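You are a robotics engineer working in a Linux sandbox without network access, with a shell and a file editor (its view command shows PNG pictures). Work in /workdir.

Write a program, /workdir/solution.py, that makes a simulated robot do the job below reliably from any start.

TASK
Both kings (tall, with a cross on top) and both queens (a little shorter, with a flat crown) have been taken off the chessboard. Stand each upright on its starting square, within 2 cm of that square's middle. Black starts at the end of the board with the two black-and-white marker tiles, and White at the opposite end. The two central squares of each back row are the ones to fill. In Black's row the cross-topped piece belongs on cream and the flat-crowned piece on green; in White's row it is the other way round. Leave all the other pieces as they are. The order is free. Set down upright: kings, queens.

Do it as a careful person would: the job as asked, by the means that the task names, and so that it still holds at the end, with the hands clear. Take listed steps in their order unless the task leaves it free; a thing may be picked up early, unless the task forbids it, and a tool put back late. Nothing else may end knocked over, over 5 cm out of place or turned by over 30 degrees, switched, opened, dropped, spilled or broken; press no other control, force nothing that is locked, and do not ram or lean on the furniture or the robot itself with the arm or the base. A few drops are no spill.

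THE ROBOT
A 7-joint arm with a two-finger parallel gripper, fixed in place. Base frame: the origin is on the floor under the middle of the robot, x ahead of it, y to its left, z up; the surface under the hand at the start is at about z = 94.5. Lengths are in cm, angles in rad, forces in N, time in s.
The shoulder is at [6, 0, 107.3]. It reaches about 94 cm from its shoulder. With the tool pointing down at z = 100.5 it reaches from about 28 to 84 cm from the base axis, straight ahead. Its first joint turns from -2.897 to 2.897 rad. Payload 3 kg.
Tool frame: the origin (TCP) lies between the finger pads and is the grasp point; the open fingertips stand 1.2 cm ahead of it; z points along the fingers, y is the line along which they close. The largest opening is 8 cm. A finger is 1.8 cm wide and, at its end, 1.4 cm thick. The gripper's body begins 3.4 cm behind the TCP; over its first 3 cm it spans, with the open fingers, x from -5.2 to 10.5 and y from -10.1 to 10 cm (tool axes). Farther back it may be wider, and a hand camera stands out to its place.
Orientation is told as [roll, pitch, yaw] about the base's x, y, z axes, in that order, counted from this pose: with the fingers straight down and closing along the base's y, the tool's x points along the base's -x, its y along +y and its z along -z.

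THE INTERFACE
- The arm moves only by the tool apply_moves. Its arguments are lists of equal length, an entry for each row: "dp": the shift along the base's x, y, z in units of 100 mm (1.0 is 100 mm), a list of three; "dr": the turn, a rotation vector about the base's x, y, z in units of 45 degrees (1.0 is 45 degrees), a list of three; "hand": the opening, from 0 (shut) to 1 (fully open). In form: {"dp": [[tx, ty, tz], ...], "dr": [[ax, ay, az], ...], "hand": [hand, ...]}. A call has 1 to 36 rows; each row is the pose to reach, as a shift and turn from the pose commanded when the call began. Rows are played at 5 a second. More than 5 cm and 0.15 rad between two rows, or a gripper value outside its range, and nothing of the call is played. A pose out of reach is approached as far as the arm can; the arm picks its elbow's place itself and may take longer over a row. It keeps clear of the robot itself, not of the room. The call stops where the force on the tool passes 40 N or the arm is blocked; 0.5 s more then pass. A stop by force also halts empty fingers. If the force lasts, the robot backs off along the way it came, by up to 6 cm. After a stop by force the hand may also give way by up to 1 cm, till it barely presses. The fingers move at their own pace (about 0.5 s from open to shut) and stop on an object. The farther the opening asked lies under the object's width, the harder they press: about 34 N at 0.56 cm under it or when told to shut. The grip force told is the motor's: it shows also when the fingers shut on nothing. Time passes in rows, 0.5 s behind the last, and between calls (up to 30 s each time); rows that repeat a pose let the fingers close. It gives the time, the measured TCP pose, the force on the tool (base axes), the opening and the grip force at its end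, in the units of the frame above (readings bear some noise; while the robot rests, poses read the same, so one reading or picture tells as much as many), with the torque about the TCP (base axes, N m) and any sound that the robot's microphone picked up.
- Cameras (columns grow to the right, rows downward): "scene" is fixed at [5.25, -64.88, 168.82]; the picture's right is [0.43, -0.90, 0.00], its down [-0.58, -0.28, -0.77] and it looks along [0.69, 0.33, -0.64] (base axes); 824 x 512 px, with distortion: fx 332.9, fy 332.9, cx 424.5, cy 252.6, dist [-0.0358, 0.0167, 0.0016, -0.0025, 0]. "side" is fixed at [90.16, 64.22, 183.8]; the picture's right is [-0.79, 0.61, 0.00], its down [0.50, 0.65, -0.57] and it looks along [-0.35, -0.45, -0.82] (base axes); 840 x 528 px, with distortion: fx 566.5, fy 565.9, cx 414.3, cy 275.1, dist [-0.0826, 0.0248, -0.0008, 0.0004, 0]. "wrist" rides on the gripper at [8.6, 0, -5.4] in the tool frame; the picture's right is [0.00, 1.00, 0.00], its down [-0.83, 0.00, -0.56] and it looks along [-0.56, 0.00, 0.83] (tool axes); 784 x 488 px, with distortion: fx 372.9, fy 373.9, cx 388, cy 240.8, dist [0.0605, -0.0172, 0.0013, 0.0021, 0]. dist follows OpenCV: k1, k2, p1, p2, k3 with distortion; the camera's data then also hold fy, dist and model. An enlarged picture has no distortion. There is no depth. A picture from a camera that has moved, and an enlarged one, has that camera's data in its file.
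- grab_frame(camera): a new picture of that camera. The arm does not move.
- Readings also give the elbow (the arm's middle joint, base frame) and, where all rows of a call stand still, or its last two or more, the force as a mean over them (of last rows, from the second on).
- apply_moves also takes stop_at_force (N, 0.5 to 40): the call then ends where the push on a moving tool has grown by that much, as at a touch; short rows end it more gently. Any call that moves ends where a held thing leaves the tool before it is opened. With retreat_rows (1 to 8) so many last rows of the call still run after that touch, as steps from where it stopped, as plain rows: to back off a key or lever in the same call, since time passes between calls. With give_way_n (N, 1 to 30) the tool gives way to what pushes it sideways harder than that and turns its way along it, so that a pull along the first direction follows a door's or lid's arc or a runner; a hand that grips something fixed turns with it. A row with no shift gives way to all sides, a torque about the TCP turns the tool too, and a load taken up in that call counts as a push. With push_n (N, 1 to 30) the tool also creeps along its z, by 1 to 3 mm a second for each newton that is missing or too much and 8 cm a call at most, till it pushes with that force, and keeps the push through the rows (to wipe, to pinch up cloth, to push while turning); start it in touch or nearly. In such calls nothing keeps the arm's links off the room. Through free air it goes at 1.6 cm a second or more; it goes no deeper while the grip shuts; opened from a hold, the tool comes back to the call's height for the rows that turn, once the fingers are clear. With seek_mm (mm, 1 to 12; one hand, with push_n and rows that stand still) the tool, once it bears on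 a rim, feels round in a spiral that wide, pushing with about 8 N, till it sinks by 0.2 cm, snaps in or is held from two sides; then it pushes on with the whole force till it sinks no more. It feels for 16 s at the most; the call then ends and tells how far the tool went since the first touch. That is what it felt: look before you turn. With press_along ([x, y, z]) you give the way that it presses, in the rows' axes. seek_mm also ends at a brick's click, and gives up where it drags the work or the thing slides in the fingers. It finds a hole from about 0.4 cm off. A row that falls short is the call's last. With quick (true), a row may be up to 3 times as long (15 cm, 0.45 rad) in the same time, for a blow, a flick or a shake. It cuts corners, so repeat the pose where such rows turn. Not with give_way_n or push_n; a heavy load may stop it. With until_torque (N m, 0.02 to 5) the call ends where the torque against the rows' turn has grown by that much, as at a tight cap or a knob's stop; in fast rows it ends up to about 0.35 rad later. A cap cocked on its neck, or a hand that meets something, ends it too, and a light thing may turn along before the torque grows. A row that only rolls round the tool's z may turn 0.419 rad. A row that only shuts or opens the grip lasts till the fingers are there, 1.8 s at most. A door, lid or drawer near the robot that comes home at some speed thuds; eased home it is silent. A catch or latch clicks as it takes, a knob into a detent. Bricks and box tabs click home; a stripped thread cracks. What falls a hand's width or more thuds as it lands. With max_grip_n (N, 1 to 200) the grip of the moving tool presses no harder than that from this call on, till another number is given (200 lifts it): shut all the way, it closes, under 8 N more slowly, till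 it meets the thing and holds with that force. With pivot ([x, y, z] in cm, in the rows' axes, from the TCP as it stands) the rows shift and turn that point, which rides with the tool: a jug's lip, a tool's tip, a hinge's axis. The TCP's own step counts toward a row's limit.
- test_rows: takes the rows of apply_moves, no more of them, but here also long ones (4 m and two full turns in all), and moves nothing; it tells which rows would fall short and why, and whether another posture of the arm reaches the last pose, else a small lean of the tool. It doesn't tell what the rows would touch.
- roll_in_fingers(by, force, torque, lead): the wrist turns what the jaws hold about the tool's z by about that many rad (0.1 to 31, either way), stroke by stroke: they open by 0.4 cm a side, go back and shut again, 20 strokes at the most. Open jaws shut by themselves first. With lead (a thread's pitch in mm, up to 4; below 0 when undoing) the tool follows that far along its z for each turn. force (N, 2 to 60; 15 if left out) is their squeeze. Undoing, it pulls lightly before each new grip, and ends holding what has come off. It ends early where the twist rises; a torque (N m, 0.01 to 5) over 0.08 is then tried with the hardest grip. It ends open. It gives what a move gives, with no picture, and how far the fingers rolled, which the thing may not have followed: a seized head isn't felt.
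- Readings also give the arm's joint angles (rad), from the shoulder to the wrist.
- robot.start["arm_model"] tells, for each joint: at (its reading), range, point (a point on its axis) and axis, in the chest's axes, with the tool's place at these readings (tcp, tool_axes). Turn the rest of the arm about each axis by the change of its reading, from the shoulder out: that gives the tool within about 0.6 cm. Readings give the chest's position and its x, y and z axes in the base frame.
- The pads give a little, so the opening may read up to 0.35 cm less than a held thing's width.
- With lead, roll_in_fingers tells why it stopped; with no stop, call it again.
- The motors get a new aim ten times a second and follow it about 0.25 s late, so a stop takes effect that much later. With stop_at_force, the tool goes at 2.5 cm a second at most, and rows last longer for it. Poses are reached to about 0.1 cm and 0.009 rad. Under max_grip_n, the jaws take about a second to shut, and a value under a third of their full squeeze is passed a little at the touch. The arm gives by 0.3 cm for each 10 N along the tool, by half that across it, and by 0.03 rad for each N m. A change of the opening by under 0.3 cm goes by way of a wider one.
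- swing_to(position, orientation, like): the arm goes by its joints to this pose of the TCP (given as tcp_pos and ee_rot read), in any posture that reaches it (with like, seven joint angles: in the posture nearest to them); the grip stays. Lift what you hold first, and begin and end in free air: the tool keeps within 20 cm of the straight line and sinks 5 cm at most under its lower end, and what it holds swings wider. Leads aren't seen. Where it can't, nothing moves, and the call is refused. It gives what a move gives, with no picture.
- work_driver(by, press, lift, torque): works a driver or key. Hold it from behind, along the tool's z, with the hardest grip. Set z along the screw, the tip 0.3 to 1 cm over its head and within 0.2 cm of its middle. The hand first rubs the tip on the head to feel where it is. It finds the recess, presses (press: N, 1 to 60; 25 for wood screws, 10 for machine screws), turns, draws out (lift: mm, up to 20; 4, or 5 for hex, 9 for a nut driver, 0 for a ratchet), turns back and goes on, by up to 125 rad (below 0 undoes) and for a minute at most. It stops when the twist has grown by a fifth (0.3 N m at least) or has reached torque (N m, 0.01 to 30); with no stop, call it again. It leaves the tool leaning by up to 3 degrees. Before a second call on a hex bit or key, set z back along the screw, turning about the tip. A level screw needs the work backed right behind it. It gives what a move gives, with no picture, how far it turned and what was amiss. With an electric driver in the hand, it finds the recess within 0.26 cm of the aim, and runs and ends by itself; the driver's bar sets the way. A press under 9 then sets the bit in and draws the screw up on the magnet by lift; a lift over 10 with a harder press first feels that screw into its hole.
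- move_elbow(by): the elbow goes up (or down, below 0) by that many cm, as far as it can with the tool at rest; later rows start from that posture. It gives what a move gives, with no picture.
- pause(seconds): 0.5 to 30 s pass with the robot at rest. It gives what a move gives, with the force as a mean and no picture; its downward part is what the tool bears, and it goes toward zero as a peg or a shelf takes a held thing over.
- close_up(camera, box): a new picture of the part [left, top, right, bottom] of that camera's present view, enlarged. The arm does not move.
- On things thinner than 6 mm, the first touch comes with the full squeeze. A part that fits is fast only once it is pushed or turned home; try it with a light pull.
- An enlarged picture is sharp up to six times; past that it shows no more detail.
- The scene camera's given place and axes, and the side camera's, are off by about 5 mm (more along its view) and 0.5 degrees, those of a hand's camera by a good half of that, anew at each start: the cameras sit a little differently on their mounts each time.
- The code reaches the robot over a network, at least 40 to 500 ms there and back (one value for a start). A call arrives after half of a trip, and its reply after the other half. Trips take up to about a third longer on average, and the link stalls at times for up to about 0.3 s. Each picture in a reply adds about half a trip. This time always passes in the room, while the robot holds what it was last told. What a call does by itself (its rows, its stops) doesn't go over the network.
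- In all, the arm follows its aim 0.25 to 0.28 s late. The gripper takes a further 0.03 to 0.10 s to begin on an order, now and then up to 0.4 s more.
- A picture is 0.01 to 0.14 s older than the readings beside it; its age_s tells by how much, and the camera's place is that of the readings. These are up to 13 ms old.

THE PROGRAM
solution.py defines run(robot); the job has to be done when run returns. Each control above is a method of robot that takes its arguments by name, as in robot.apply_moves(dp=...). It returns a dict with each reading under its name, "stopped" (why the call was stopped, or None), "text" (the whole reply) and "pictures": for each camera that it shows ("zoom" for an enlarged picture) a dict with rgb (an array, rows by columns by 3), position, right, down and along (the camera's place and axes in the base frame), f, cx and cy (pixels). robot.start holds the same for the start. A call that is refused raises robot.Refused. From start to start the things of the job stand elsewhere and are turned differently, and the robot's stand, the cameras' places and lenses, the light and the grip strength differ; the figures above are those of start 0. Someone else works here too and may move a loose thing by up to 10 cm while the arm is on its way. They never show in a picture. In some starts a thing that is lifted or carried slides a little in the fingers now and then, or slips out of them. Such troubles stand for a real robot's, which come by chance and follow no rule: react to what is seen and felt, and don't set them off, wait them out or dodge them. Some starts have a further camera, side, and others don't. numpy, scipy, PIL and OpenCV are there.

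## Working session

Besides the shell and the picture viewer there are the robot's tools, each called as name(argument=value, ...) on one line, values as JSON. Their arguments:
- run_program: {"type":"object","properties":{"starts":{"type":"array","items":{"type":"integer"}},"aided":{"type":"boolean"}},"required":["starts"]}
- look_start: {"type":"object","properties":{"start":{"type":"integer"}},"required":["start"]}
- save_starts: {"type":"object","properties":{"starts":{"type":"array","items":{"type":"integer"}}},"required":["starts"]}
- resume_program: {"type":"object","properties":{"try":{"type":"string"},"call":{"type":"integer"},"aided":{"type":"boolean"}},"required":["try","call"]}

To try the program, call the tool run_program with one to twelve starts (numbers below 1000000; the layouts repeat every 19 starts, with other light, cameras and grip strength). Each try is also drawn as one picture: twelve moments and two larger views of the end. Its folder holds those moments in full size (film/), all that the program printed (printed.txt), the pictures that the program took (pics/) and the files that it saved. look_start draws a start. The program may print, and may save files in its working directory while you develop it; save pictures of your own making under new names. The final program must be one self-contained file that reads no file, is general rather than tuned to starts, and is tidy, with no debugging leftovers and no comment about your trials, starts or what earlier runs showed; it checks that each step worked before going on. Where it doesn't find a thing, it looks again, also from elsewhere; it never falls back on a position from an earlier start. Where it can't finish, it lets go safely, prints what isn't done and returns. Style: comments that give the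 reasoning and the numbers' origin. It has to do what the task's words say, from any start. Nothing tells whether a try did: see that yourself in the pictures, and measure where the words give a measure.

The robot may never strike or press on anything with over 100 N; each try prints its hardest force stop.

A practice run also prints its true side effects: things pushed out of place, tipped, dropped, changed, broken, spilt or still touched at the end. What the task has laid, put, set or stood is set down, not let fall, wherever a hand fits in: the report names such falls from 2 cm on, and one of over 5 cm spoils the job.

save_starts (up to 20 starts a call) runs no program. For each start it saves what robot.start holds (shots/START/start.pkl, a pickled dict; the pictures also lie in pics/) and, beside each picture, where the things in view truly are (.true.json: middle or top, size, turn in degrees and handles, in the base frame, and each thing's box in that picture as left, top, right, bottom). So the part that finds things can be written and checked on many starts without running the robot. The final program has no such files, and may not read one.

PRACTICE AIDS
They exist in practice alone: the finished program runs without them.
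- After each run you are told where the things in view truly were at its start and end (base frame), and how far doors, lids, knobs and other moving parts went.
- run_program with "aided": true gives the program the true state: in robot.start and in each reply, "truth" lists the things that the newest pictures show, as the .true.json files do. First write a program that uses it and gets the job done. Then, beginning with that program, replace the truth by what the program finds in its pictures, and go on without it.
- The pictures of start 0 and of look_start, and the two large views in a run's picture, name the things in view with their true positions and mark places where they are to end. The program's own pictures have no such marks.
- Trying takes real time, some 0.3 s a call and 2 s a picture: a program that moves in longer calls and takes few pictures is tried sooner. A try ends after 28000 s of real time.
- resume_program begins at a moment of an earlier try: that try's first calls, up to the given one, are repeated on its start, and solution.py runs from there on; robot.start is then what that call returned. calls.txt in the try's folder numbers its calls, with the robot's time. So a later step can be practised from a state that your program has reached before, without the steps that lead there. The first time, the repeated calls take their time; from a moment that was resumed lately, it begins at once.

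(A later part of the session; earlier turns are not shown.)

```bash
cd /workdir && cat src/c_w_board.py src/c_x_piece.py
```

```text
# ---------------------------------------------------------------------------------------------
# Finding the board
# ---------------------------------------------------------------------------------------------
FIELD = 4 * SQUARE                      # from the board's middle to the edge of its squares
TILE_ROW, TILE_RISE = 19.1, 1.3         # the marker tiles: from the middle, and above the squares
FARTHEST = 100                          # from the shoulder: nothing farther can be taken
SEARCH = [(-20.0, 115.0), (-105.0, 105.0)]      # the spans of x and y that are searched


def plane(x, y, z):
    """A grid of points: x grows along its columns and y along its rows."""
    return np.stack(np.broadcast_arrays(x[None, :], y[:, None], z), -1)


def mean_over_views(samples):
    """The mean of (values, seen) pairs over the views that see each point, else zero."""
    total = sum(values * seen for values, seen in samples)
    return (total / np.maximum(sum(seen * 1.0 for _, seen in samples), 1)).astype(np.float32)


def locate_board(views):
    """The board to about 1 cm and up to quarter turns: where a top view, pieced together from
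    all pictures, best matches green and cream checks in a red frame."""
    step = 0.5
    x, y = (np.arange(*span, step) for span in SEARCH)
    points = plane(x, y, TABLE_Z + BOARD_RISE)
    reds, checks = [], []
    for view in views:
        log, seen = view.sample(view.log, points)
        reds.append((np.clip(log[..., 0] - log[..., 1:].max(-1) - 0.3, 0, 0.5) * 2, seen))
        light = log[..., 0]     # green is darkest in the red channel
        checks.append((np.clip(light - cv2.GaussianBlur(light, (0, 0), 5), -0.5, 0.5) * 2, seen))
    red, check = mean_over_views(reds), mean_over_views(checks)
    offsets = np.arange(-54, 55) * step
    best = (0.6, None)          # the board scores 1.1 or more, anything else under 0.4
    for yaw in np.radians(np.arange(0, 90, 2)):
        local = plane(offsets, offsets, 0.0) @ turn(yaw * UP)
        out = np.abs(local).max(-1)
        frame, field_ = (out > FIELD) & (out < FRAME), out < FIELD
        squares = np.sign(np.sin(np.pi * local[..., :2] / SQUARE).prod(-1)) * field_
        score = (cv2.filter2D(red, -1, frame / frame.sum() - field_ / field_.sum())
                 + np.abs(cv2.filter2D(check, -1, squares / field_.sum())))
        row, column = np.unravel_index(score.argmax(), score.shape)
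        if score[row, column] > best[0]:
            best = score[row, column], Board(points[row, column], yaw)
    return best[1]


def find_corners(view, board):
    """Inner corners of the checks that no piece hides: their places on the board, and pixels."""
    step, arm, play = 0.1, 8, 14        # cm a cell; cells to a pattern's edge; cells of search
    offsets = np.arange(-arm - play, arm + play + 1) * step
    ramp = np.clip(np.arange(-arm, arm + 1) / 1.5, -1, 1)
    pattern = np.outer(ramp, ramp).astype(np.float32)
    places, pixels = [], []
    for x, y in itertools.product(np.arange(-3, 4) * SQUARE, repeat=2):
        patch, seen = view.sample(view.log[..., 0], board.to_base(x + offsets, y + offsets[:, None]))
        match = np.abs(cv2.matchTemplate(np.exp(patch), pattern, cv2.TM_CCOEFF_NORMED))
        match *= cv2.erode(seen.astype(np.uint8), np.ones(pattern.shape))[arm:-arm, arm:-arm]
        row, column = np.unravel_index(match.argmax(), match.shape)
        if match[row, column] > 0.9 and 0 < min(row, column) and max(row, column) < 2 * play:
            # The top of a parabola through the best match and its two neighbours.
            tops = [(c - a) / (2 * (2 * b - a - c) + 1e-6) for a, b, c in
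                    (match[row, column - 1:column + 2], match[row - 1:row + 2, column])]
            shift = (np.array([column, row]) + tops - play) * step
            places.append((x, y))
            pixels.append(view.project(board.to_base(x + shift[0], y + shift[1])))
    return np.reshape(places, (-1, 2)), np.reshape(pixels, (-1, 2))


def measure_board(views, board):
    """Fits the board's place and the camera's error on its mount to the corners in all views.
    Returns both, or None if the pictures don't bear the board out."""
    start, values = board, np.zeros(10)
    # The mount is off by about 0.3 cm and 0.3 degrees; the board's place is left free.
    doubt = np.array([50, 50, 50, 50, 0.3, 0.3, 0.3, 0.005, 0.005, 0.005])

    def apply(values):
        for view in views:
            view.remount(values[4:])
        return replace(start, middle=start.middle + values[:3], yaw=start.yaw + values[3])

    def misses(values):
        board = apply(values)
        return np.concatenate([(view.project(board.to_base(*places.T)) - pixels).ravel()
                               for view, (places, pixels) in zip(views, corners)])

    for _ in range(2):      # the second search starts from the first fit, so it finds more
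        corners = [find_corners(view, board) for view in views]
        if sum(len(places) >= 10 for places, _ in corners) < 2:
            return None
        values = least_squares(lambda v: np.r_[misses(v) / 0.4, v / doubt], values,
                               loss="soft_l1", x_scale=[1, 1, 1, 0.03] + [1] * 3 + [0.03] * 3).x
        board = apply(values)
    return (board, values[4:]) if np.median(np.abs(misses(values))) < 1.0 else None


def board_in_place(view, board):
    """From above a back row ten or more corners show within 2 pixels of their places; with the
    board shifted by half a square, none do."""
    places, pixels = find_corners(view, board)
    misses = np.linalg.norm(view.project(board.to_base(*places.T)) - pixels, axis=1)
    return (misses < 7).sum() >= 4


def tile_score(view, board):
    """How clearly a marker tile, a black square ring in a white one, shows along Black's end:
    the contrast of the two rings on the tile's second weakest side, for a piece may hide one."""
    step = 0.1
    points = board.to_base(np.arange(-24, 24, step), TILE_ROW + np.arange(-5, 5, step)[:, None])
    white, seen = view.sample(view.log.min(-1), points + TILE_RISE * UP)
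    side = np.zeros((63, 63), np.float32)       # the tile is 6.2 wide, each of its rings 0.6
    side[1:5, 12:51], side[7:11, 12:51] = 1 / 156, -1 / 156
    sides = [cv2.matchTemplate(white, np.rot90(side, k).copy(), cv2.TM_CCORR) for k in range(4)]
    whole = cv2.erode(seen.astype(np.uint8), np.ones((41, 41)))[31:-31, 31:-31]
    return float((np.sort(sides, 0)[1] * whole).max())


def read_board(views, board):
    """Turns the board's axes so that Black's end is the one with the tiles, and notes which
    squares are green and which are bare.  None if no end clearly has the tiles."""
    turned = [replace(board, yaw=board.yaw + k * np.pi / 2) for k in range(4)]
    scores = [max(tile_score(view, option) for view in views) for option in turned]
    if max(scores) < max(0.6, 1.3 * sorted(scores)[-2]):      # tiles score 1.5 or more
        return None
    board = turned[int(np.argmax(scores))]
    squares = np.array(list(itertools.product(range(8), repeat=2)))
    parity = squares.sum(1) % 2
    # Points that even a pawn's foot would cover.
    ring = np.vstack([r * heading(np.arange(12) * np.pi / 6) for r in (0.5, 0.85, 1.2)])
    points = board.square(*squares.T)[:, None] + ring
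    bare, lighter = np.zeros(64, bool), 0.0
    for view in views:
        log, seen = view.sample(view.log, points)
        seen, colour = seen.all(1), np.median(log, 1)
        even = seen & (np.ptp(log.mean(-1), axis=1) < 0.15)
        if min((even & (parity == p)).sum() for p in (0, 1)) < 4:
            continue
        # Most even squares are bare, so their median is the square's own colour in this light.
        own = np.array([np.median(colour[even & (parity == p)], 0) for p in (0, 1)])
        lighter += own[1].mean() - own[0].mean()
        off = colour - own[parity]
        bare |= even & (np.abs(off.mean(1)) < 0.3) & (np.ptp(off, axis=1) < 0.08)
    if not lighter:
        return None
    return replace(board, green=int(lighter < 0), empty=frozenset(map(tuple, squares[bare].tolist())))


# ---------------------------------------------------------------------------------------------
# Finding pieces by their outlines
# ---------------------------------------------------------------------------------------------
def doubled(tangents):
    """Directions across an outline with these tangents, in the form of `edge_field`."""
    x, y = unit(tangents).T
    return np.c_[y ** 2 - x ** 2, -2 * x * y]


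def outline(piece, view, count):
    """Points of the piece that make up its outline in this view, their heights along it, and
    the directions across the outline.  None if the piece is out of the picture."""
    across = unit(np.cross(piece.axis, piece.foot - view.position))
    angles = np.arange(32)[:, None] * np.pi / 16
    circle = np.cos(angles) * across + np.sin(angles) * np.cross(piece.axis, across)
    heights, radii = PROFILE[piece.kind].T
    rings = piece.point(heights[:, None, None]) + radii[:, None, None] * circle
    pixels = view.project(rings)
    low, high = pixels.min((0, 1)), pixels.max((0, 1))
    if low.min() < -400 or high.min() < -50 or (low > np.add(view.free.shape[::-1], 50)).any():
        return None
    # The body is drawn enlarged, slice by slice, and its border is traced.
    scale = 280 / (high - low).max()
    canvas = np.zeros((300, 300), np.uint8)
    drawn = np.rint((pixels - low) * scale + 10).astype(np.int32)
    for lower, upper in zip(drawn, drawn[1:]):
        cv2.fillConvexPoly(canvas, cv2.convexHull(np.vstack([lower, upper])), 1)
    border = cv2.findContours(canvas, cv2.RETR_EXTERNAL, cv2.CHAIN_APPROX_NONE)[0][0][:, 0]
    at = np.arange(count) * len(border) // count
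    tangents = border[(at + 5) % len(border)] - border[at - 5]
    border = (border[at] - 10) / scale + low
    # Each point of the border lies as deep as the nearest point of the rings.
    nearest = ((border[:, None] - pixels.reshape(-1, 2)) ** 2).sum(-1).argmin(1)
    depths = (rings.reshape(-1, 3)[nearest] - view.position) @ view.axes[:, 2]
    rays = np.c_[(border - view.centre) / view.focus, np.ones(count)] @ view.axes.T
    points = view.position + depths[:, None] * rays
    return points, (points - piece.foot) @ piece.axis, doubled(tangents)


def agreement(piece, view, trials, count):
    """For trial changes (n, 6) of the piece's foot and axis: how well the picture's edges run
    along its outline (1 all round, about 0 by chance), and the share of it that is in sight."""
    found = outline(piece, view, count)
    if found is None:
        return np.zeros((2, len(trials)))
    points, heights, across = found
    edges, seen = view.sample(view.edges, points + trials[:, None, :3]
                              + heights[:, None] * trials[:, None, 3:])
    return np.array([((edges * across).sum(-1) * seen).mean(1), seen.mean(1)])


def fit(piece, views, moves, stiffness=0.0):
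    """The piece moved to where its outline fits best, with its score.  Each row of `moves` is
    the largest change of foot and axis to try in one direction; ever finer grids span them.
    Each cm that the foot moves has to gain `stiffness` in score."""
    count = 31 if len(moves) == 2 else 15
    steps = np.array(list(itertools.product(np.linspace(-1, 1, count), repeat=len(moves))))
    first = piece.foot
    for share in (1, 0.25, 0.08):
        trials = share * steps @ moves
        total, seen = sum(agreement(piece, view, trials, 80) for view in views)
        scores = total / np.maximum(seen, 0.8)      # a fifth of it may be out of sight
        moved = np.linalg.norm(piece.foot + trials[:, :3] - first, axis=1)
        best = np.argmax(scores - stiffness * moved)
        piece = replace(piece, foot=piece.foot + trials[best, :3],
                        axis=unit(piece.axis + trials[best, 3:]), score=scores[best])
    return piece


def fit_resting(piece, views):
    """A piece at rest is sought up to 1.2 from where it is thought to be, well short of the next
    square; a lying one may also be turned about its middle."""
    moves = 1.2 * np.eye(2, 6)
    if not piece.standing:
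        aside = 0.12 * np.cross(UP, piece.axis)
        moves = np.vstack([moves, np.r_[-4.3 * aside, aside]])
    return fit(piece, views, moves)


def fit_held(piece, view, arm):
    """A held piece may have slid along itself and swung about the pads.  One view tells these
    apart only roughly, so it takes clear edges to move the piece."""
    lever = (arm.position - piece.foot) @ piece.axis
    sideways, forward = arm.axes[:, 1], unit(np.cross(arm.axes[:, 1], piece.axis))
    swings = [np.r_[-lever * way, way] * angle for way, angle in ((forward, 0.15), (sideways, 0.1))]
    return fit(piece, [view], np.array([np.r_[1.7 * piece.axis, 0, 0, 0], *swings]), 0.12)


def lightness(piece, views):
    """The median grey level (0 to 255) down the middle of the piece."""
    points = piece.point(np.linspace(0.5, 8, 16)[:, None])
    levels = [log[seen].mean(-1) for log, seen in (view.sample(view.log, points) for view in views)]
    return np.exp(np.median(np.concatenate(levels))) - 12


def identify(guess, views):
    """The king or queen that best explains the views near a guess; a lying one may also be the
    other way round.  Black pieces read under 50 in any light, white ones over 90."""
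    options = [replace(guess, kind=kind) for kind in PROFILE]
    if not guess.standing:
        back = guess.axis * [-1, -1, 1]
        options += [replace(p, foot=p.point(4.3) - 4.3 * back, axis=back) for p in options]
    piece = max((fit_resting(option, views) for option in options), key=lambda p: p.score)
    if piece.score > 0:
        piece.colour = "white" if lightness(piece, views) > 66 else "black"
    return piece


def peaks(scores, points, board):
    """Up to eight best spots of a map that lie beside the board, in reach and 3 cm apart."""
    scores = scores * (board.distance(points) > 1) * (reach(points) < FARTHEST)
    for _ in range(8):
        at = np.unravel_index(scores.argmax(), scores.shape)
        if scores[at] > 0.3:        # clutter gets this far, so each spot is looked at closely
            yield at
        scores[np.linalg.norm(points - points[at], axis=-1) < 3] = 0


def scan_standing(views, board):
    """Guesses at pieces that stand on the table: each kind's outline is tried every 0.3 cm."""
    step, cell = 0.3, 27        # the outline is drawn anew every 27 steps
    feet = plane(*(np.arange(*span, step) for span in SEARCH), board.table_z)
    best = np.zeros(feet.shape[:2])
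    for kind in PROFILE:
        total, weight = np.zeros((2,) + feet.shape[:2])
        for view in views:
            maps = np.zeros((2,) + feet.shape[:2], np.float32)
            for r, c in itertools.product(*(range(0, n, cell) for n in feet.shape[:2])):
                part = feet[r:r + cell, c:c + cell]
                middle = part.mean((0, 1))
                # Beyond 75 cm a stem is under 5 pixels wide.
                if reach(middle) < FARTHEST + 5 and np.linalg.norm(middle - view.position) < 75:
                    shifts = (part - middle).reshape(-1, 3)
                    found = agreement(Piece("", kind, middle), view, np.c_[shifts, 0 * shifts], 40)
                    maps[:, r:r + cell, c:c + cell] = found.reshape(2, *part.shape[:2])
            usable = maps[1] > 0.6
            total += cv2.dilate(maps[0], np.ones((3, 3))) * usable      # a view may be a step off
            weight += maps[1] * usable
        best = np.maximum(best, total / (weight + 0.3))     # several views count more than one
    return [Piece("", "king", feet[at], score=best[at]) for at in peaks(best, feet, board)]


def scan_lying(views, board):
    """Guesses at pieces that lie on the table: their side outline is tried every 5 degrees on a
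    top view at the height of their axis."""
    step, half = 0.15, 34
    points = plane(*(np.arange(*span, step) for span in SEARCH), board.table_z + 1.25)
    samples = []
    for view in views:
        log, seen = view.sample(view.log, points)
        # Only within 50 degrees of straight down does a lying piece keep its outline.
        steep = unit(view.position - points)[..., 2] > 0.64
        samples.append((edge_field(log), (seen & steep)[..., None]))
    edges = mean_over_views(samples)
    heights = np.linspace(0.1, 8.3, 42)
    radii = np.mean([np.interp(heights, *profile.T) for profile in PROFILE.values()], 0)
    end = np.linspace(-1.4, 1.4, 15)
    sides = [np.c_[heights, radii], np.c_[heights, -radii], np.c_[0 * end, end]]
    shape = np.vstack(sides) - (4.3, 0)
    tangents = np.vstack([np.gradient(side, axis=0) for side in sides])
    best, angles = np.zeros((2,) + points.shape[:2])
    for angle in np.radians(np.arange(0, 360, 5)):
        spin = turn(angle * UP)[:2, :2]
        pattern = np.zeros((2 * half + 1, 2 * half + 1, 2), np.float32)
        columns, rows = np.rint(shape @ spin.T / step).astype(int).T + half
        pattern[rows, columns] = doubled(tangents @ spin.T) / len(shape)
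        scores = sum(cv2.filter2D(edges[..., k], -1, pattern[..., k]) for k in (0, 1))
        angles[scores > best] = angle
        best = np.maximum(best, scores)
    guesses = []
    for at in peaks(best, points, board):
        axis = np.cos(LYING_DIP) * heading(angles[at]) - np.sin(LYING_DIP) * UP
        guesses.append(Piece("", "king", points[at] - 4.3 * axis, axis, best[at]))
    return guesses
```

```bash
cd /workdir && cat src/d_plan.py src/e_arm.py
```

```text
# ---------------------------------------------------------------------------------------------
# Planning
# ---------------------------------------------------------------------------------------------
# The fingers' opening: on the table 0.9 to each side of the widest head, and between the pieces
# on the board just 0.55 to each side of the piece's own.
OPENING, NARROW_OPENING = 4.0, {"king": 2.9, "queen": 3.3}
CARRY_RISE = BOARD_RISE + 12.0  # a carried foot above the table: 2.3 over a king on the board
HOP_RISE = 0.8                  # the same for a hop, a short move over bare table
ENOUGH_ROOM = 1.5               # more than this is no safer: the hand is placed to about 0.2
REGRIP_COST = 0.3               # what a second grip must gain, in cm of room
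# A grip is the pads' height along the piece and the hand's lean (degrees) from its axis.  At the
# lowest heights the pads hold the collar, the head's flare rests on their upper edge, and the
# hand's body (3.4 behind them) just clears the tallest piece.
GRIP_HEIGHTS = {"king": (6.7, 7.2, 7.9), "queen": (6.8, 7.2, 7.95)}
# Leaning adds reach, but the pads' edge then slopes and the head can slide off it.  So a piece
# is carried to the board upright where that can be done, if need be after a hop.
LEANS = (-20, -10, 0, 10, 20, 25, 30, 35, 40, 45, 50, 55, 60)
LEAN_COST = 0.6
# A lying piece is taken by its stem or under its head and stood up with the hand nearly level.
# Between -50 and 70 degrees the hand would touch the table at the taking.  The last grips
# can't stand it up, but reach farther, for a hop; past 115 the hand would touch its foot.
RAISING_GRIPS = [*itertools.product((5.2, 6.7), (70, 75, 80, 85)), (6.7, -50)]
LYING_GRIPS = RAISING_GRIPS + [(5.2, 95), (5.2, 115), (5.2, -90), (5.2, -60)]
# The hand may come to it askew by so many degrees: the closing pads turn it into line.  For that
# they open wider: at 45 degrees the stem and the pads' own width take up 3.5.
SKEWS, WIDE_OPENING = (-45, -25, 0, 25, 45), 5.0


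@dataclass
class Way:
    """One way for the hand to come to a piece.  Its path has four points: at carrying height,
    just above the pieces' tops, nearly there, and at the grip."""
    grip: tuple
    opening: float
    axes: np.ndarray
    path: np.ndarray
    worth: float        # its room in cm, less what speaks against it

    def shifted(self, by):
        return replace(self, path=self.path + by)


def hand_poses(piece, board, grips):
    """For the grips on this piece from all sides: the grips, the sides that the camera faces,
    the hand's leans from the vertical, the places of the pads, and the skews."""
    if piece.standing:
        grips = grips or itertools.product(GRIP_HEIGHTS[piece.kind], LEANS)
        # A hand that leans far can only point away from the robot.
        grid = np.array([(height, lean, side) for height, lean in grips for side in
                         (range(-180, 180, 15) if lean < 20 else range(-48, 49, 8))], float)
        return (grid[:, :2], bearing(piece.foot) + np.radians(grid[:, 2]), np.radians(grid[:, 1]),
                piece.point(grid[:, :1]), np.zeros(len(grid)))
    grid = np.array([(*grip, skew) for grip in grips or LYING_GRIPS for skew in SKEWS], float)
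    side = np.sign(grid[:, 1])      # 1 where the camera is over the head, -1 over the foot
    at, skew = piece.point(grid[:, :1]), np.radians(grid[:, 2])
    at[:, 2] = board.table_z + 1.75     # leaves the fingertips 0.3 over the table
    return (grid[:, :2], np.arctan2(side * piece.axis[1], side * piece.axis[0]) + skew,
            np.radians(grid[:, 1]) - side * (np.pi / 2 + LYING_DIP), at, skew)


class Ways:
    """All ways that the arm can reach for a piece where it is, or where it is to be.  With `hop`
    they also have to carry it by that shift and leave it there."""

    def __init__(self, piece, board, grips=None, hop=None):
        grips, facing, lean, at, skew = hand_poses(piece, board, grips)
        # Between the pieces on the board the way is straight up.  On the table a leaning hand
        # also draws back as it rises, since the arm reaches less far up there.
        on_board = board.distance(piece.foot) < 0
        back = heading(facing) * np.sin(lean)[:, None] * (0 if on_board else 8)
        self.opening = (NARROW_OPENING[piece.kind] if on_board else
                        OPENING if piece.standing else WIDE_OPENING)
        top = np.c_[at[:, :2], board.table_z + CARRY_RISE + grips[:, 0]]
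        path = np.stack([top - back, at + 5.5 * UP - 0.4 * back, at + HOP_RISE * UP, at], 1)
        if hop is not None:
            between = path[:, 2:3] + np.linspace(0, 1, 6)[1:-1, None] * hop
            path = np.concatenate([path, between, path[:, ::-1] + hop], 1)
        axes, self.stops = tool_axes(facing, lean), path.shape[1]
        joints, found = solve_arm(path, np.repeat(axes, self.stops, 0))
        keep = found.reshape(-1, self.stops).all(1)
        self.grips, self.axes, self.path = grips[keep], axes[keep], path[keep, :4]
        self.feet = (path - at[:, None] + piece.foot)[keep]
        joints = joints.reshape(-1, self.stops, 7)[keep]
        self.joints = joints.reshape(-1, 7)
        self.fixed_room = self.least(np.minimum(
            room_from_ground(self.joints, self.opening, board) + (0 if piece.standing else 1),
            room_from_balls(self.joints, self.opening, board.balls())))
        # What speaks against a way, in cm of room: a leaning or skewed hand, a high grip, a
        # stretched elbow, and a wrist turned far from the middle of its range.
        self.cost = ((0.6 * np.abs(lean) + LEAN_COST * on_board * (lean != 0) + np.abs(skew))[keep]
                     + 1.5 * np.maximum(self.grips[:, 0] - GRIP_HEIGHTS[piece.kind][0], 0)
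                     + np.maximum(0.8 - joints[:, :, 3].min(1), 0)
                     + 0.04 * np.abs(joints[:, 3, 6] + 0.8))
        self.rooms = {}

    def least(self, gaps):
        """For each way, the least of the gaps at its stops."""
        return gaps.reshape(-1, self.stops).min(1)

    def room_from(self, other):
        """Each way's least gap from another king or queen."""
        key = (other.kind, *other.foot, *other.axis)
        if key not in self.rooms:
            balls = other.balls()
            gaps = self.least(room_from_balls(self.joints, self.opening, balls))
            # The held piece's foot travels the path too.  It is 1.6 wide, but needs 1 less of
            # room than the hand, since neighbours on the board stand as close as that.
            feet = np.concatenate([self.feet, (self.feet[:, 1:] + self.feet[:, :-1]) / 2], 1)
            passing = np.linalg.norm(feet[:, :, None] + 0.6 * UP - balls[:, :3], axis=-1)
            self.rooms[key] = np.minimum(gaps, (passing - balls[:, 3]).min((1, 2)) - 0.6)
        return self.rooms[key]

    def best(self, others, failed=(), clutter=()):
        """For each grip its best way, with these kings and queens about.  Ways like one that
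        has failed count for less, so that a new attempt differs; so do ways that pass through
        the `clutter`, balls where something may be."""
        room = np.min([self.fixed_room] + [self.room_from(other) for other in others], 0)
        worth = np.minimum(room, ENOUGH_ROOM) + 0.03 * np.minimum(room, 5) - self.cost
        worth += np.minimum(self.least(room_from_balls(self.joints, self.opening, clutter)), 0)
        for way in failed:
            worth -= 0.3 * ((np.linalg.norm(self.path[:, 3] - way.path[3], axis=1) < 1.5)
                            & (np.linalg.norm(self.axes - way.axes, axis=(1, 2)) < 0.5))
        best = {}
        for i in np.argsort(-worth):
            if room[i] > 0:
                grip = tuple(self.grips[i])
                best.setdefault(grip, Way(grip, self.opening, self.axes[i], self.path[i], worth[i]))
        return best


def top_worth(ways):
    return max((way.worth for way in ways.values()), default=-np.inf)


def best_pair(takes, puts):
    """The worth and the ways of the best transfer.  Both ways have the same grip, so the piece
    arrives upright; the worse of the two counts, and their sum settles ties."""
    pairs = [(takes[grip], puts[grip]) for grip in takes if grip in puts]
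    worths = [min(a.worth, b.worth) + 0.01 * (a.worth + b.worth) for a, b in pairs]
    return (max(worths), *pairs[np.argmax(worths)]) if pairs else (-np.inf, None, None)


def choose_order(sources, targets, pieces, board):
    """The pieces that have ways in `sources`, in the order whose tightest steps are roomiest."""
    at_home = {p: replace(p, foot=board.home(p), axis=UP) for p in sources}

    @functools.cache
    def tightness(piece, done):
        others = [at_home[p] if p in done else p for p in pieces if p is not piece]
        return sum(np.exp(-2 * max(top_worth(ways[piece].best(others)), -5))
                   for ways in (sources, targets))

    def cost(order):
        # Among orders that are as good, near pieces go first and so leave the arm's way.
        return sum(tightness(p, frozenset(order[:i])) - 1e-4 * i * reach(p.foot)
                   for i, p in enumerate(order))

    return min(itertools.permutations(sources), key=cost)


def looks_bare(points, views):
    """For each point, whether a view shows no edges within 4 cm of it.  A thing that is there
    shows some in every view; so does, for points on the table, a seam or the board's plate."""
    disc = np.vstack([r * heading(np.arange(24) * np.pi / 12) for r in np.arange(0.5, 4.1, 0.25)])
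    bare = np.zeros(points.shape[:-1], bool)
    for view in views:
        edges, seen = view.sample(view.edges, points.reshape(-1, 1, 3) + disc)
        smooth = (np.linalg.norm(edges, axis=-1) > 0.3).mean(1) < 0.03
        bare |= (seen.all(1) & smooth).reshape(bare.shape)
    return bare


def free_spots(piece, others, board, stands, views):
    """Spots on the table where a piece may be put down for a new grip, each with whether it can
    hop there: one for each distance from the robot, hops and near spots first.  Also balls over
    the rest of the table, 8 high, for the clock and the tray are up to 6.5."""
    middle = piece.point(4.3) * [1, 1, 0] + board.table_z * UP
    radii = np.arange(24, 100, 4)[:, None]
    spots = SHOULDER + radii[..., None] * heading(bearing(middle) + np.arange(-12, 13) * 4 / radii)
    spots[..., 2] = board.table_z
    bare, raised = looks_bare(spots, views), spots + 5.5 * UP

    def near(places, distance):
        offsets = spots[..., None, :2] - np.reshape(places, (-1, 3))[:, :2]
        return (np.linalg.norm(offsets, axis=-1) < distance).any(-1)

    # Near where pieces have been, the edges were their own; those that are there now are known.
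    taken = [other.point(4.3) for other in others]
    known = near([middle, *stands], 8)
    blocked = spots[~(bare | known) | near(taken, 4)]
    clutter = raised[~(bare | known | looks_bare(raised, views))]
    ways = middle + np.linspace(0, 1, 12)[:, None] * (spots - middle)[..., None, :]
    hop = np.array([(np.linalg.norm(ring[..., None, :] - blocked, axis=-1) > 2.9).all((1, 2))
                    for ring in ways]) & (board.distance(ways).min(-1) > 3)
    # The table is sure to be there between the board and the `stands` where pieces were found.
    sure = np.vstack([middle, *stands, *board.to_base(*(FRAME * CORNERS[::2, :2].T))])
    hull = cv2.convexHull(sure[:, :2].astype(np.float32))
    outside = np.array([[max(-cv2.pointPolygonTest(hull, spot[:2].tolist(), True), 0)
                         for spot in ring] for ring in spots])
    free = (bare & (outside < 7) & (board.distance(spots) > 8) & ~near(taken, 10) & ~near(middle, 5)
            & (radii >= 36) & (radii <= 72))        # there an upright hand reaches with ease
    cost = 0.1 * outside + 0.02 * np.linalg.norm(spots - middle, axis=-1) - hop
    best = [at for at in enumerate(np.where(free, cost, np.inf).argmin(1)) if free[at]]
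    return ([(spots[at], hop[at]) for at in sorted(best, key=lambda at: cost[at])],
            np.c_[clutter, np.full(len(clutter), 2.5)])


def favourites(ways):
    return sorted(ways, key=lambda grip: -ways[grip].worth)[:13]


def regrips(piece, takes, puts, others, board, spots, clutter):
    """Transfers to the spots, for a new grip there: the worth of each with what follows it, the
    piece as it will rest, and the ways to take it and to put it (None for a hop)."""
    for spot, hop in spots:
        there = replace(piece, foot=spot, axis=UP)
        onward = best_pair(Ways(there, board, favourites(puts)).best(others), puts)[0]
        if hop and piece.standing:
            hops = Ways(piece, board, favourites(takes), spot - piece.foot).best(others)
            worth, take, _ = best_pair(hops, hops)
            yield min(worth, onward), there, take, None
        # To stand a piece up, the forearm comes down to 2 to 11 cm over the table.
        rests = Ways(there, board, favourites(takes))
        worth, take, put = best_pair(takes, rests.best(others, (), () if piece.standing else clutter))
        yield min(worth, onward) - LEAN_COST / 2, there, take, put
    # Last, a lying piece may hop as it lies, to where the hand can stand it up.
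    for spot, hop in spots:
        if hop and not piece.standing:
            there = replace(piece, foot=piece.foot + (spot - piece.point(4.3)) * [1, 1, 0])
            hops = Ways(piece, board, None, there.foot - piece.foot).best(others)
            worth, take, _ = best_pair(hops, hops)
            onward = top_worth(Ways(there, board, RAISING_GRIPS).best(others))
            yield min(worth, onward) - 10, there, take, None


def choose_transfer(piece, takes, puts, others, board, spots, clutter):
    """The piece as it is to rest next, with the ways to take it and to put it there: on its
    square, or on a spot if two grips do clearly better than one.  None if there is no way."""
    if not takes or not puts:
        return None
    worth, take, put = best_pair(takes, puts)
    plan = take and (replace(piece, foot=board.home(piece), axis=UP), take, put)
    enough = min(top_worth(takes), top_worth(puts)) - REGRIP_COST - 0.1
    options = regrips(piece, takes, puts, others, board, spots, clutter)
    while worth < enough and (option := next(options, None)):
        if option[0] - REGRIP_COST > worth:
            worth, plan = option[0] - REGRIP_COST, option[1:]
    return plan


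# The hand camera's place in the tool's axes, and how far it looks aside from the fingers.
CAMERA_PLACE = np.array([8.6, 0.0, -5.4])
CAMERA_ASIDE = np.radians(34)
SAFE_HEIGHT = 22        # above the table: well over the tallest thing on it, a box of 16 cm


def choose_look(targets, side, rise, distance, balls=np.zeros((0, 4)), earlier=()):
    """The tool pose that shows the hand camera the target points, or None.  It comes as near as
    it can to the wished side (degrees; 0 is from the robot), rise and distance while it stays
    high, keeps the balls out of the line of sight and differs from the `earlier` views."""
    target = np.mean(targets, 0)
    grid = np.array(list(itertools.product(np.radians(np.arange(-180, 180, 15)),
                                           np.radians([-20, -10, 0, 10, 20]), (0, 5, 10, 15))))
    sides, rises = bearing(target) + np.radians(180 + side) + grid[:, 0], np.radians(rise) + grid[:, 1]
    sight = np.cos(rises)[:, None] * heading(sides) + np.sin(rises)[:, None] * UP
    axes = tool_axes(sides, rises + CAMERA_ASIDE - np.pi / 2)
    positions = target + (distance + grid[:, 2:]) * sight - axes @ CAMERA_PLACE
    joints, found = solve_arm(positions, axes)
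    cost = np.abs(grid) @ [0.5, 2.0, 0.05] + np.maximum(0.8 - joints[:, 3], 0)
    for point in targets:
        offsets = balls[:, :3] - point
        aside = np.linalg.norm(np.cross(sight[:, None], offsets), axis=-1) - balls[:, 3]
        cost += 2 * ((aside < 0.6) & (sight @ offsets.T > 0)).any(1) / len(targets)
    for view in earlier:
        cost += 3 * (sight @ unit(view.position - target) > np.cos(np.radians(30)))
    cost[~found | (lowest(joints) < SAFE_HEIGHT)] = np.inf
    best = np.argmin(cost)
    return (positions[best], axes[best]) if np.isfinite(cost[best]) else None


# ---------------------------------------------------------------------------------------------
# Moving
# ---------------------------------------------------------------------------------------------
# Ample for a chess piece.  Squeezed with 20 N or more, a collar can dig into a pad and cling.
GRIP_FORCE = 12


class Setback(Exception):
    """A step didn't go as planned; the job looks again and plans anew."""


class Arm:
    """The robot's controls in terms of tool poses, with the newest readings."""

    def __init__(self, robot):
        self.robot = robot
        self.opening = min(robot.start["gripper_width"], 8.0)
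        self._read(robot.start)
        self.aim = self.position, self.axes

    def _read(self, reply):
        self.position = np.array(reply["tcp_pos"], float)
        self.axes = Rotation.from_euler("xyz", reply["ee_rot"]).as_matrix() @ TOOL_DOWN
        self.joints = np.array(reply["joint angles"], float)
        self.width = reply["gripper_width"]

    def _call(self, control, goal, **arguments):
        """Runs a control that is to end at the goal pose.  Returns why it didn't, or None."""
        try:
            reply = control(**arguments)
        except self.robot.Refused as refusal:
            raise Setback(f"a move was refused ({refusal})") from refusal
        self._read(reply)
        off = np.linalg.norm(self.position - goal[0])
        # Rows count from the commanded pose: the one asked for, unless the call was cut short.
        short = reply["stopped"] or "out of reach" in reply["text"] or off > 0.8
        self.aim = (self.position, self.axes) if short else goal
        return reply["stopped"] or ("it fell short" if off > 1.5 else None)

    def _play(self, positions, axes, **options):
        """Plays the poses as rows, 36 to a call."""
        for first in range(0, len(positions), 36):
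            rows = slice(first, first + 36)
            shifts = (positions[rows] - self.aim[0]) / 10
            turns = Rotation.from_matrix(axes[rows] @ self.aim[1].T).as_rotvec() / (np.pi / 4)
            stopped = self._call(self.robot.apply_moves, (positions[rows][-1], axes[rows][-1]),
                                 dp=shifts.tolist(), dr=turns.tolist(),
                                 hand=[self.opening / 8] * len(shifts), **options)
            if stopped:
                return stopped
        return None

    def move(self, points, axes=None, step=2.0, **options):
        """Goes straight from point to point, `step` cm a row at most, and turns on the way.
        Returns why it ended early, or None."""
        corners = np.vstack([self.aim[0], points])
        axes = self.aim[1] if axes is None else axes
        twist = Rotation.from_matrix(axes @ self.aim[1].T).as_rotvec()
        legs = [np.linspace(a, b, int(np.linalg.norm(b - a) / step) + 2)[1:]
                for a, b in zip(corners, corners[1:])]
        line = np.vstack([corners[:1], *legs])
        count = max(len(line) - 1, int(np.linalg.norm(twist) / 0.1) + 1)
        share = np.arange(1, count + 1) / count
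        positions = np.stack([np.interp(share, np.linspace(0, 1, len(line)), c) for c in line.T], 1)
        return self._play(positions, turn(share[:, None] * twist) @ self.aim[1], **options)

    def must_move(self, points, axes=None, step=2.0, **options):
        stopped = self.move(points, axes, step, **options)
        if stopped:
            raise Setback(f"a move ended early ({stopped})")

    def settle(self, position):
        """Takes out the 0.1 to 0.4 cm that the arm is left off by after a longer move."""
        for _ in range(2):
            error = position - self.position
            if np.linalg.norm(error) > 0.12:
                self.must_move([self.aim[0] + error])
                self.aim = position, self.aim[1]

    def set_fingers(self, opening):
        """Three rows and the rest behind them outlast the fingers' lag and travel."""
        self.opening = opening
        for _ in range(2):      # a call may be cut short by news of an earlier slip
            if not self._play(np.tile(self.aim[0], (3, 1)), np.tile(self.aim[1], (3, 1, 1)),
                              max_grip_n=GRIP_FORCE):
                break

    @property
    def holding(self):
        """The pieces are between 0.9 (stem) and 3.2 (foot) wide; the pads give up to 0.35."""
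        return self.opening == 0 and 0.5 < self.width < 3.3

    def travel(self, position, axes):
        """Goes by the joints to a pose in free air.  Long swings are refused, so the big joints
        go 0.9 rad at a time.  Where the hand would sag on the way, the shoulder lifts it and
        the wrist keeps it from tilting."""
        (goal,), (found,) = solve_arm(position, axes)
        if not found:
            raise Setback("a pose is out of reach")
        legs = int(np.abs(goal - self.joints)[:4].max() / 0.9) + 1
        for lift in (0, 0.1, 0.2, 0.3, 0.45):
            stops = np.linspace(self.joints, goal, max(legs, 3 if lift else 1) + 1)
            between = stops[1:-1]
            raised = np.minimum(lift, between[:, 1] - farthest_back(between[:, 0]))
            between[:, 1] -= raised
            between[:, 5] = np.minimum(between[:, 5] + raised, JOINT_MAX[5])
            heights = lowest(np.linspace(stops[:-1], stops[1:], 7, axis=1).reshape(-1, 7))
            if heights.min() > min(heights[0], heights[-1], SAFE_HEIGHT) - 0.5:
                break
        for joints, tool in zip(stops[1:], link_frames(stops[1:])[:, 6]):
            angles = Rotation.from_matrix(tool[:3, :3] @ TOOL_DOWN).as_euler("xyz")
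            stopped = self._call(self.robot.swing_to, (tool[:3, 3], tool[:3, :3]),
                                 position=tool[:3, 3].tolist(), orientation=angles.tolist(),
                                 like=joints.tolist())
            if stopped:
                raise Setback(f"a swing ended early ({stopped})")
```

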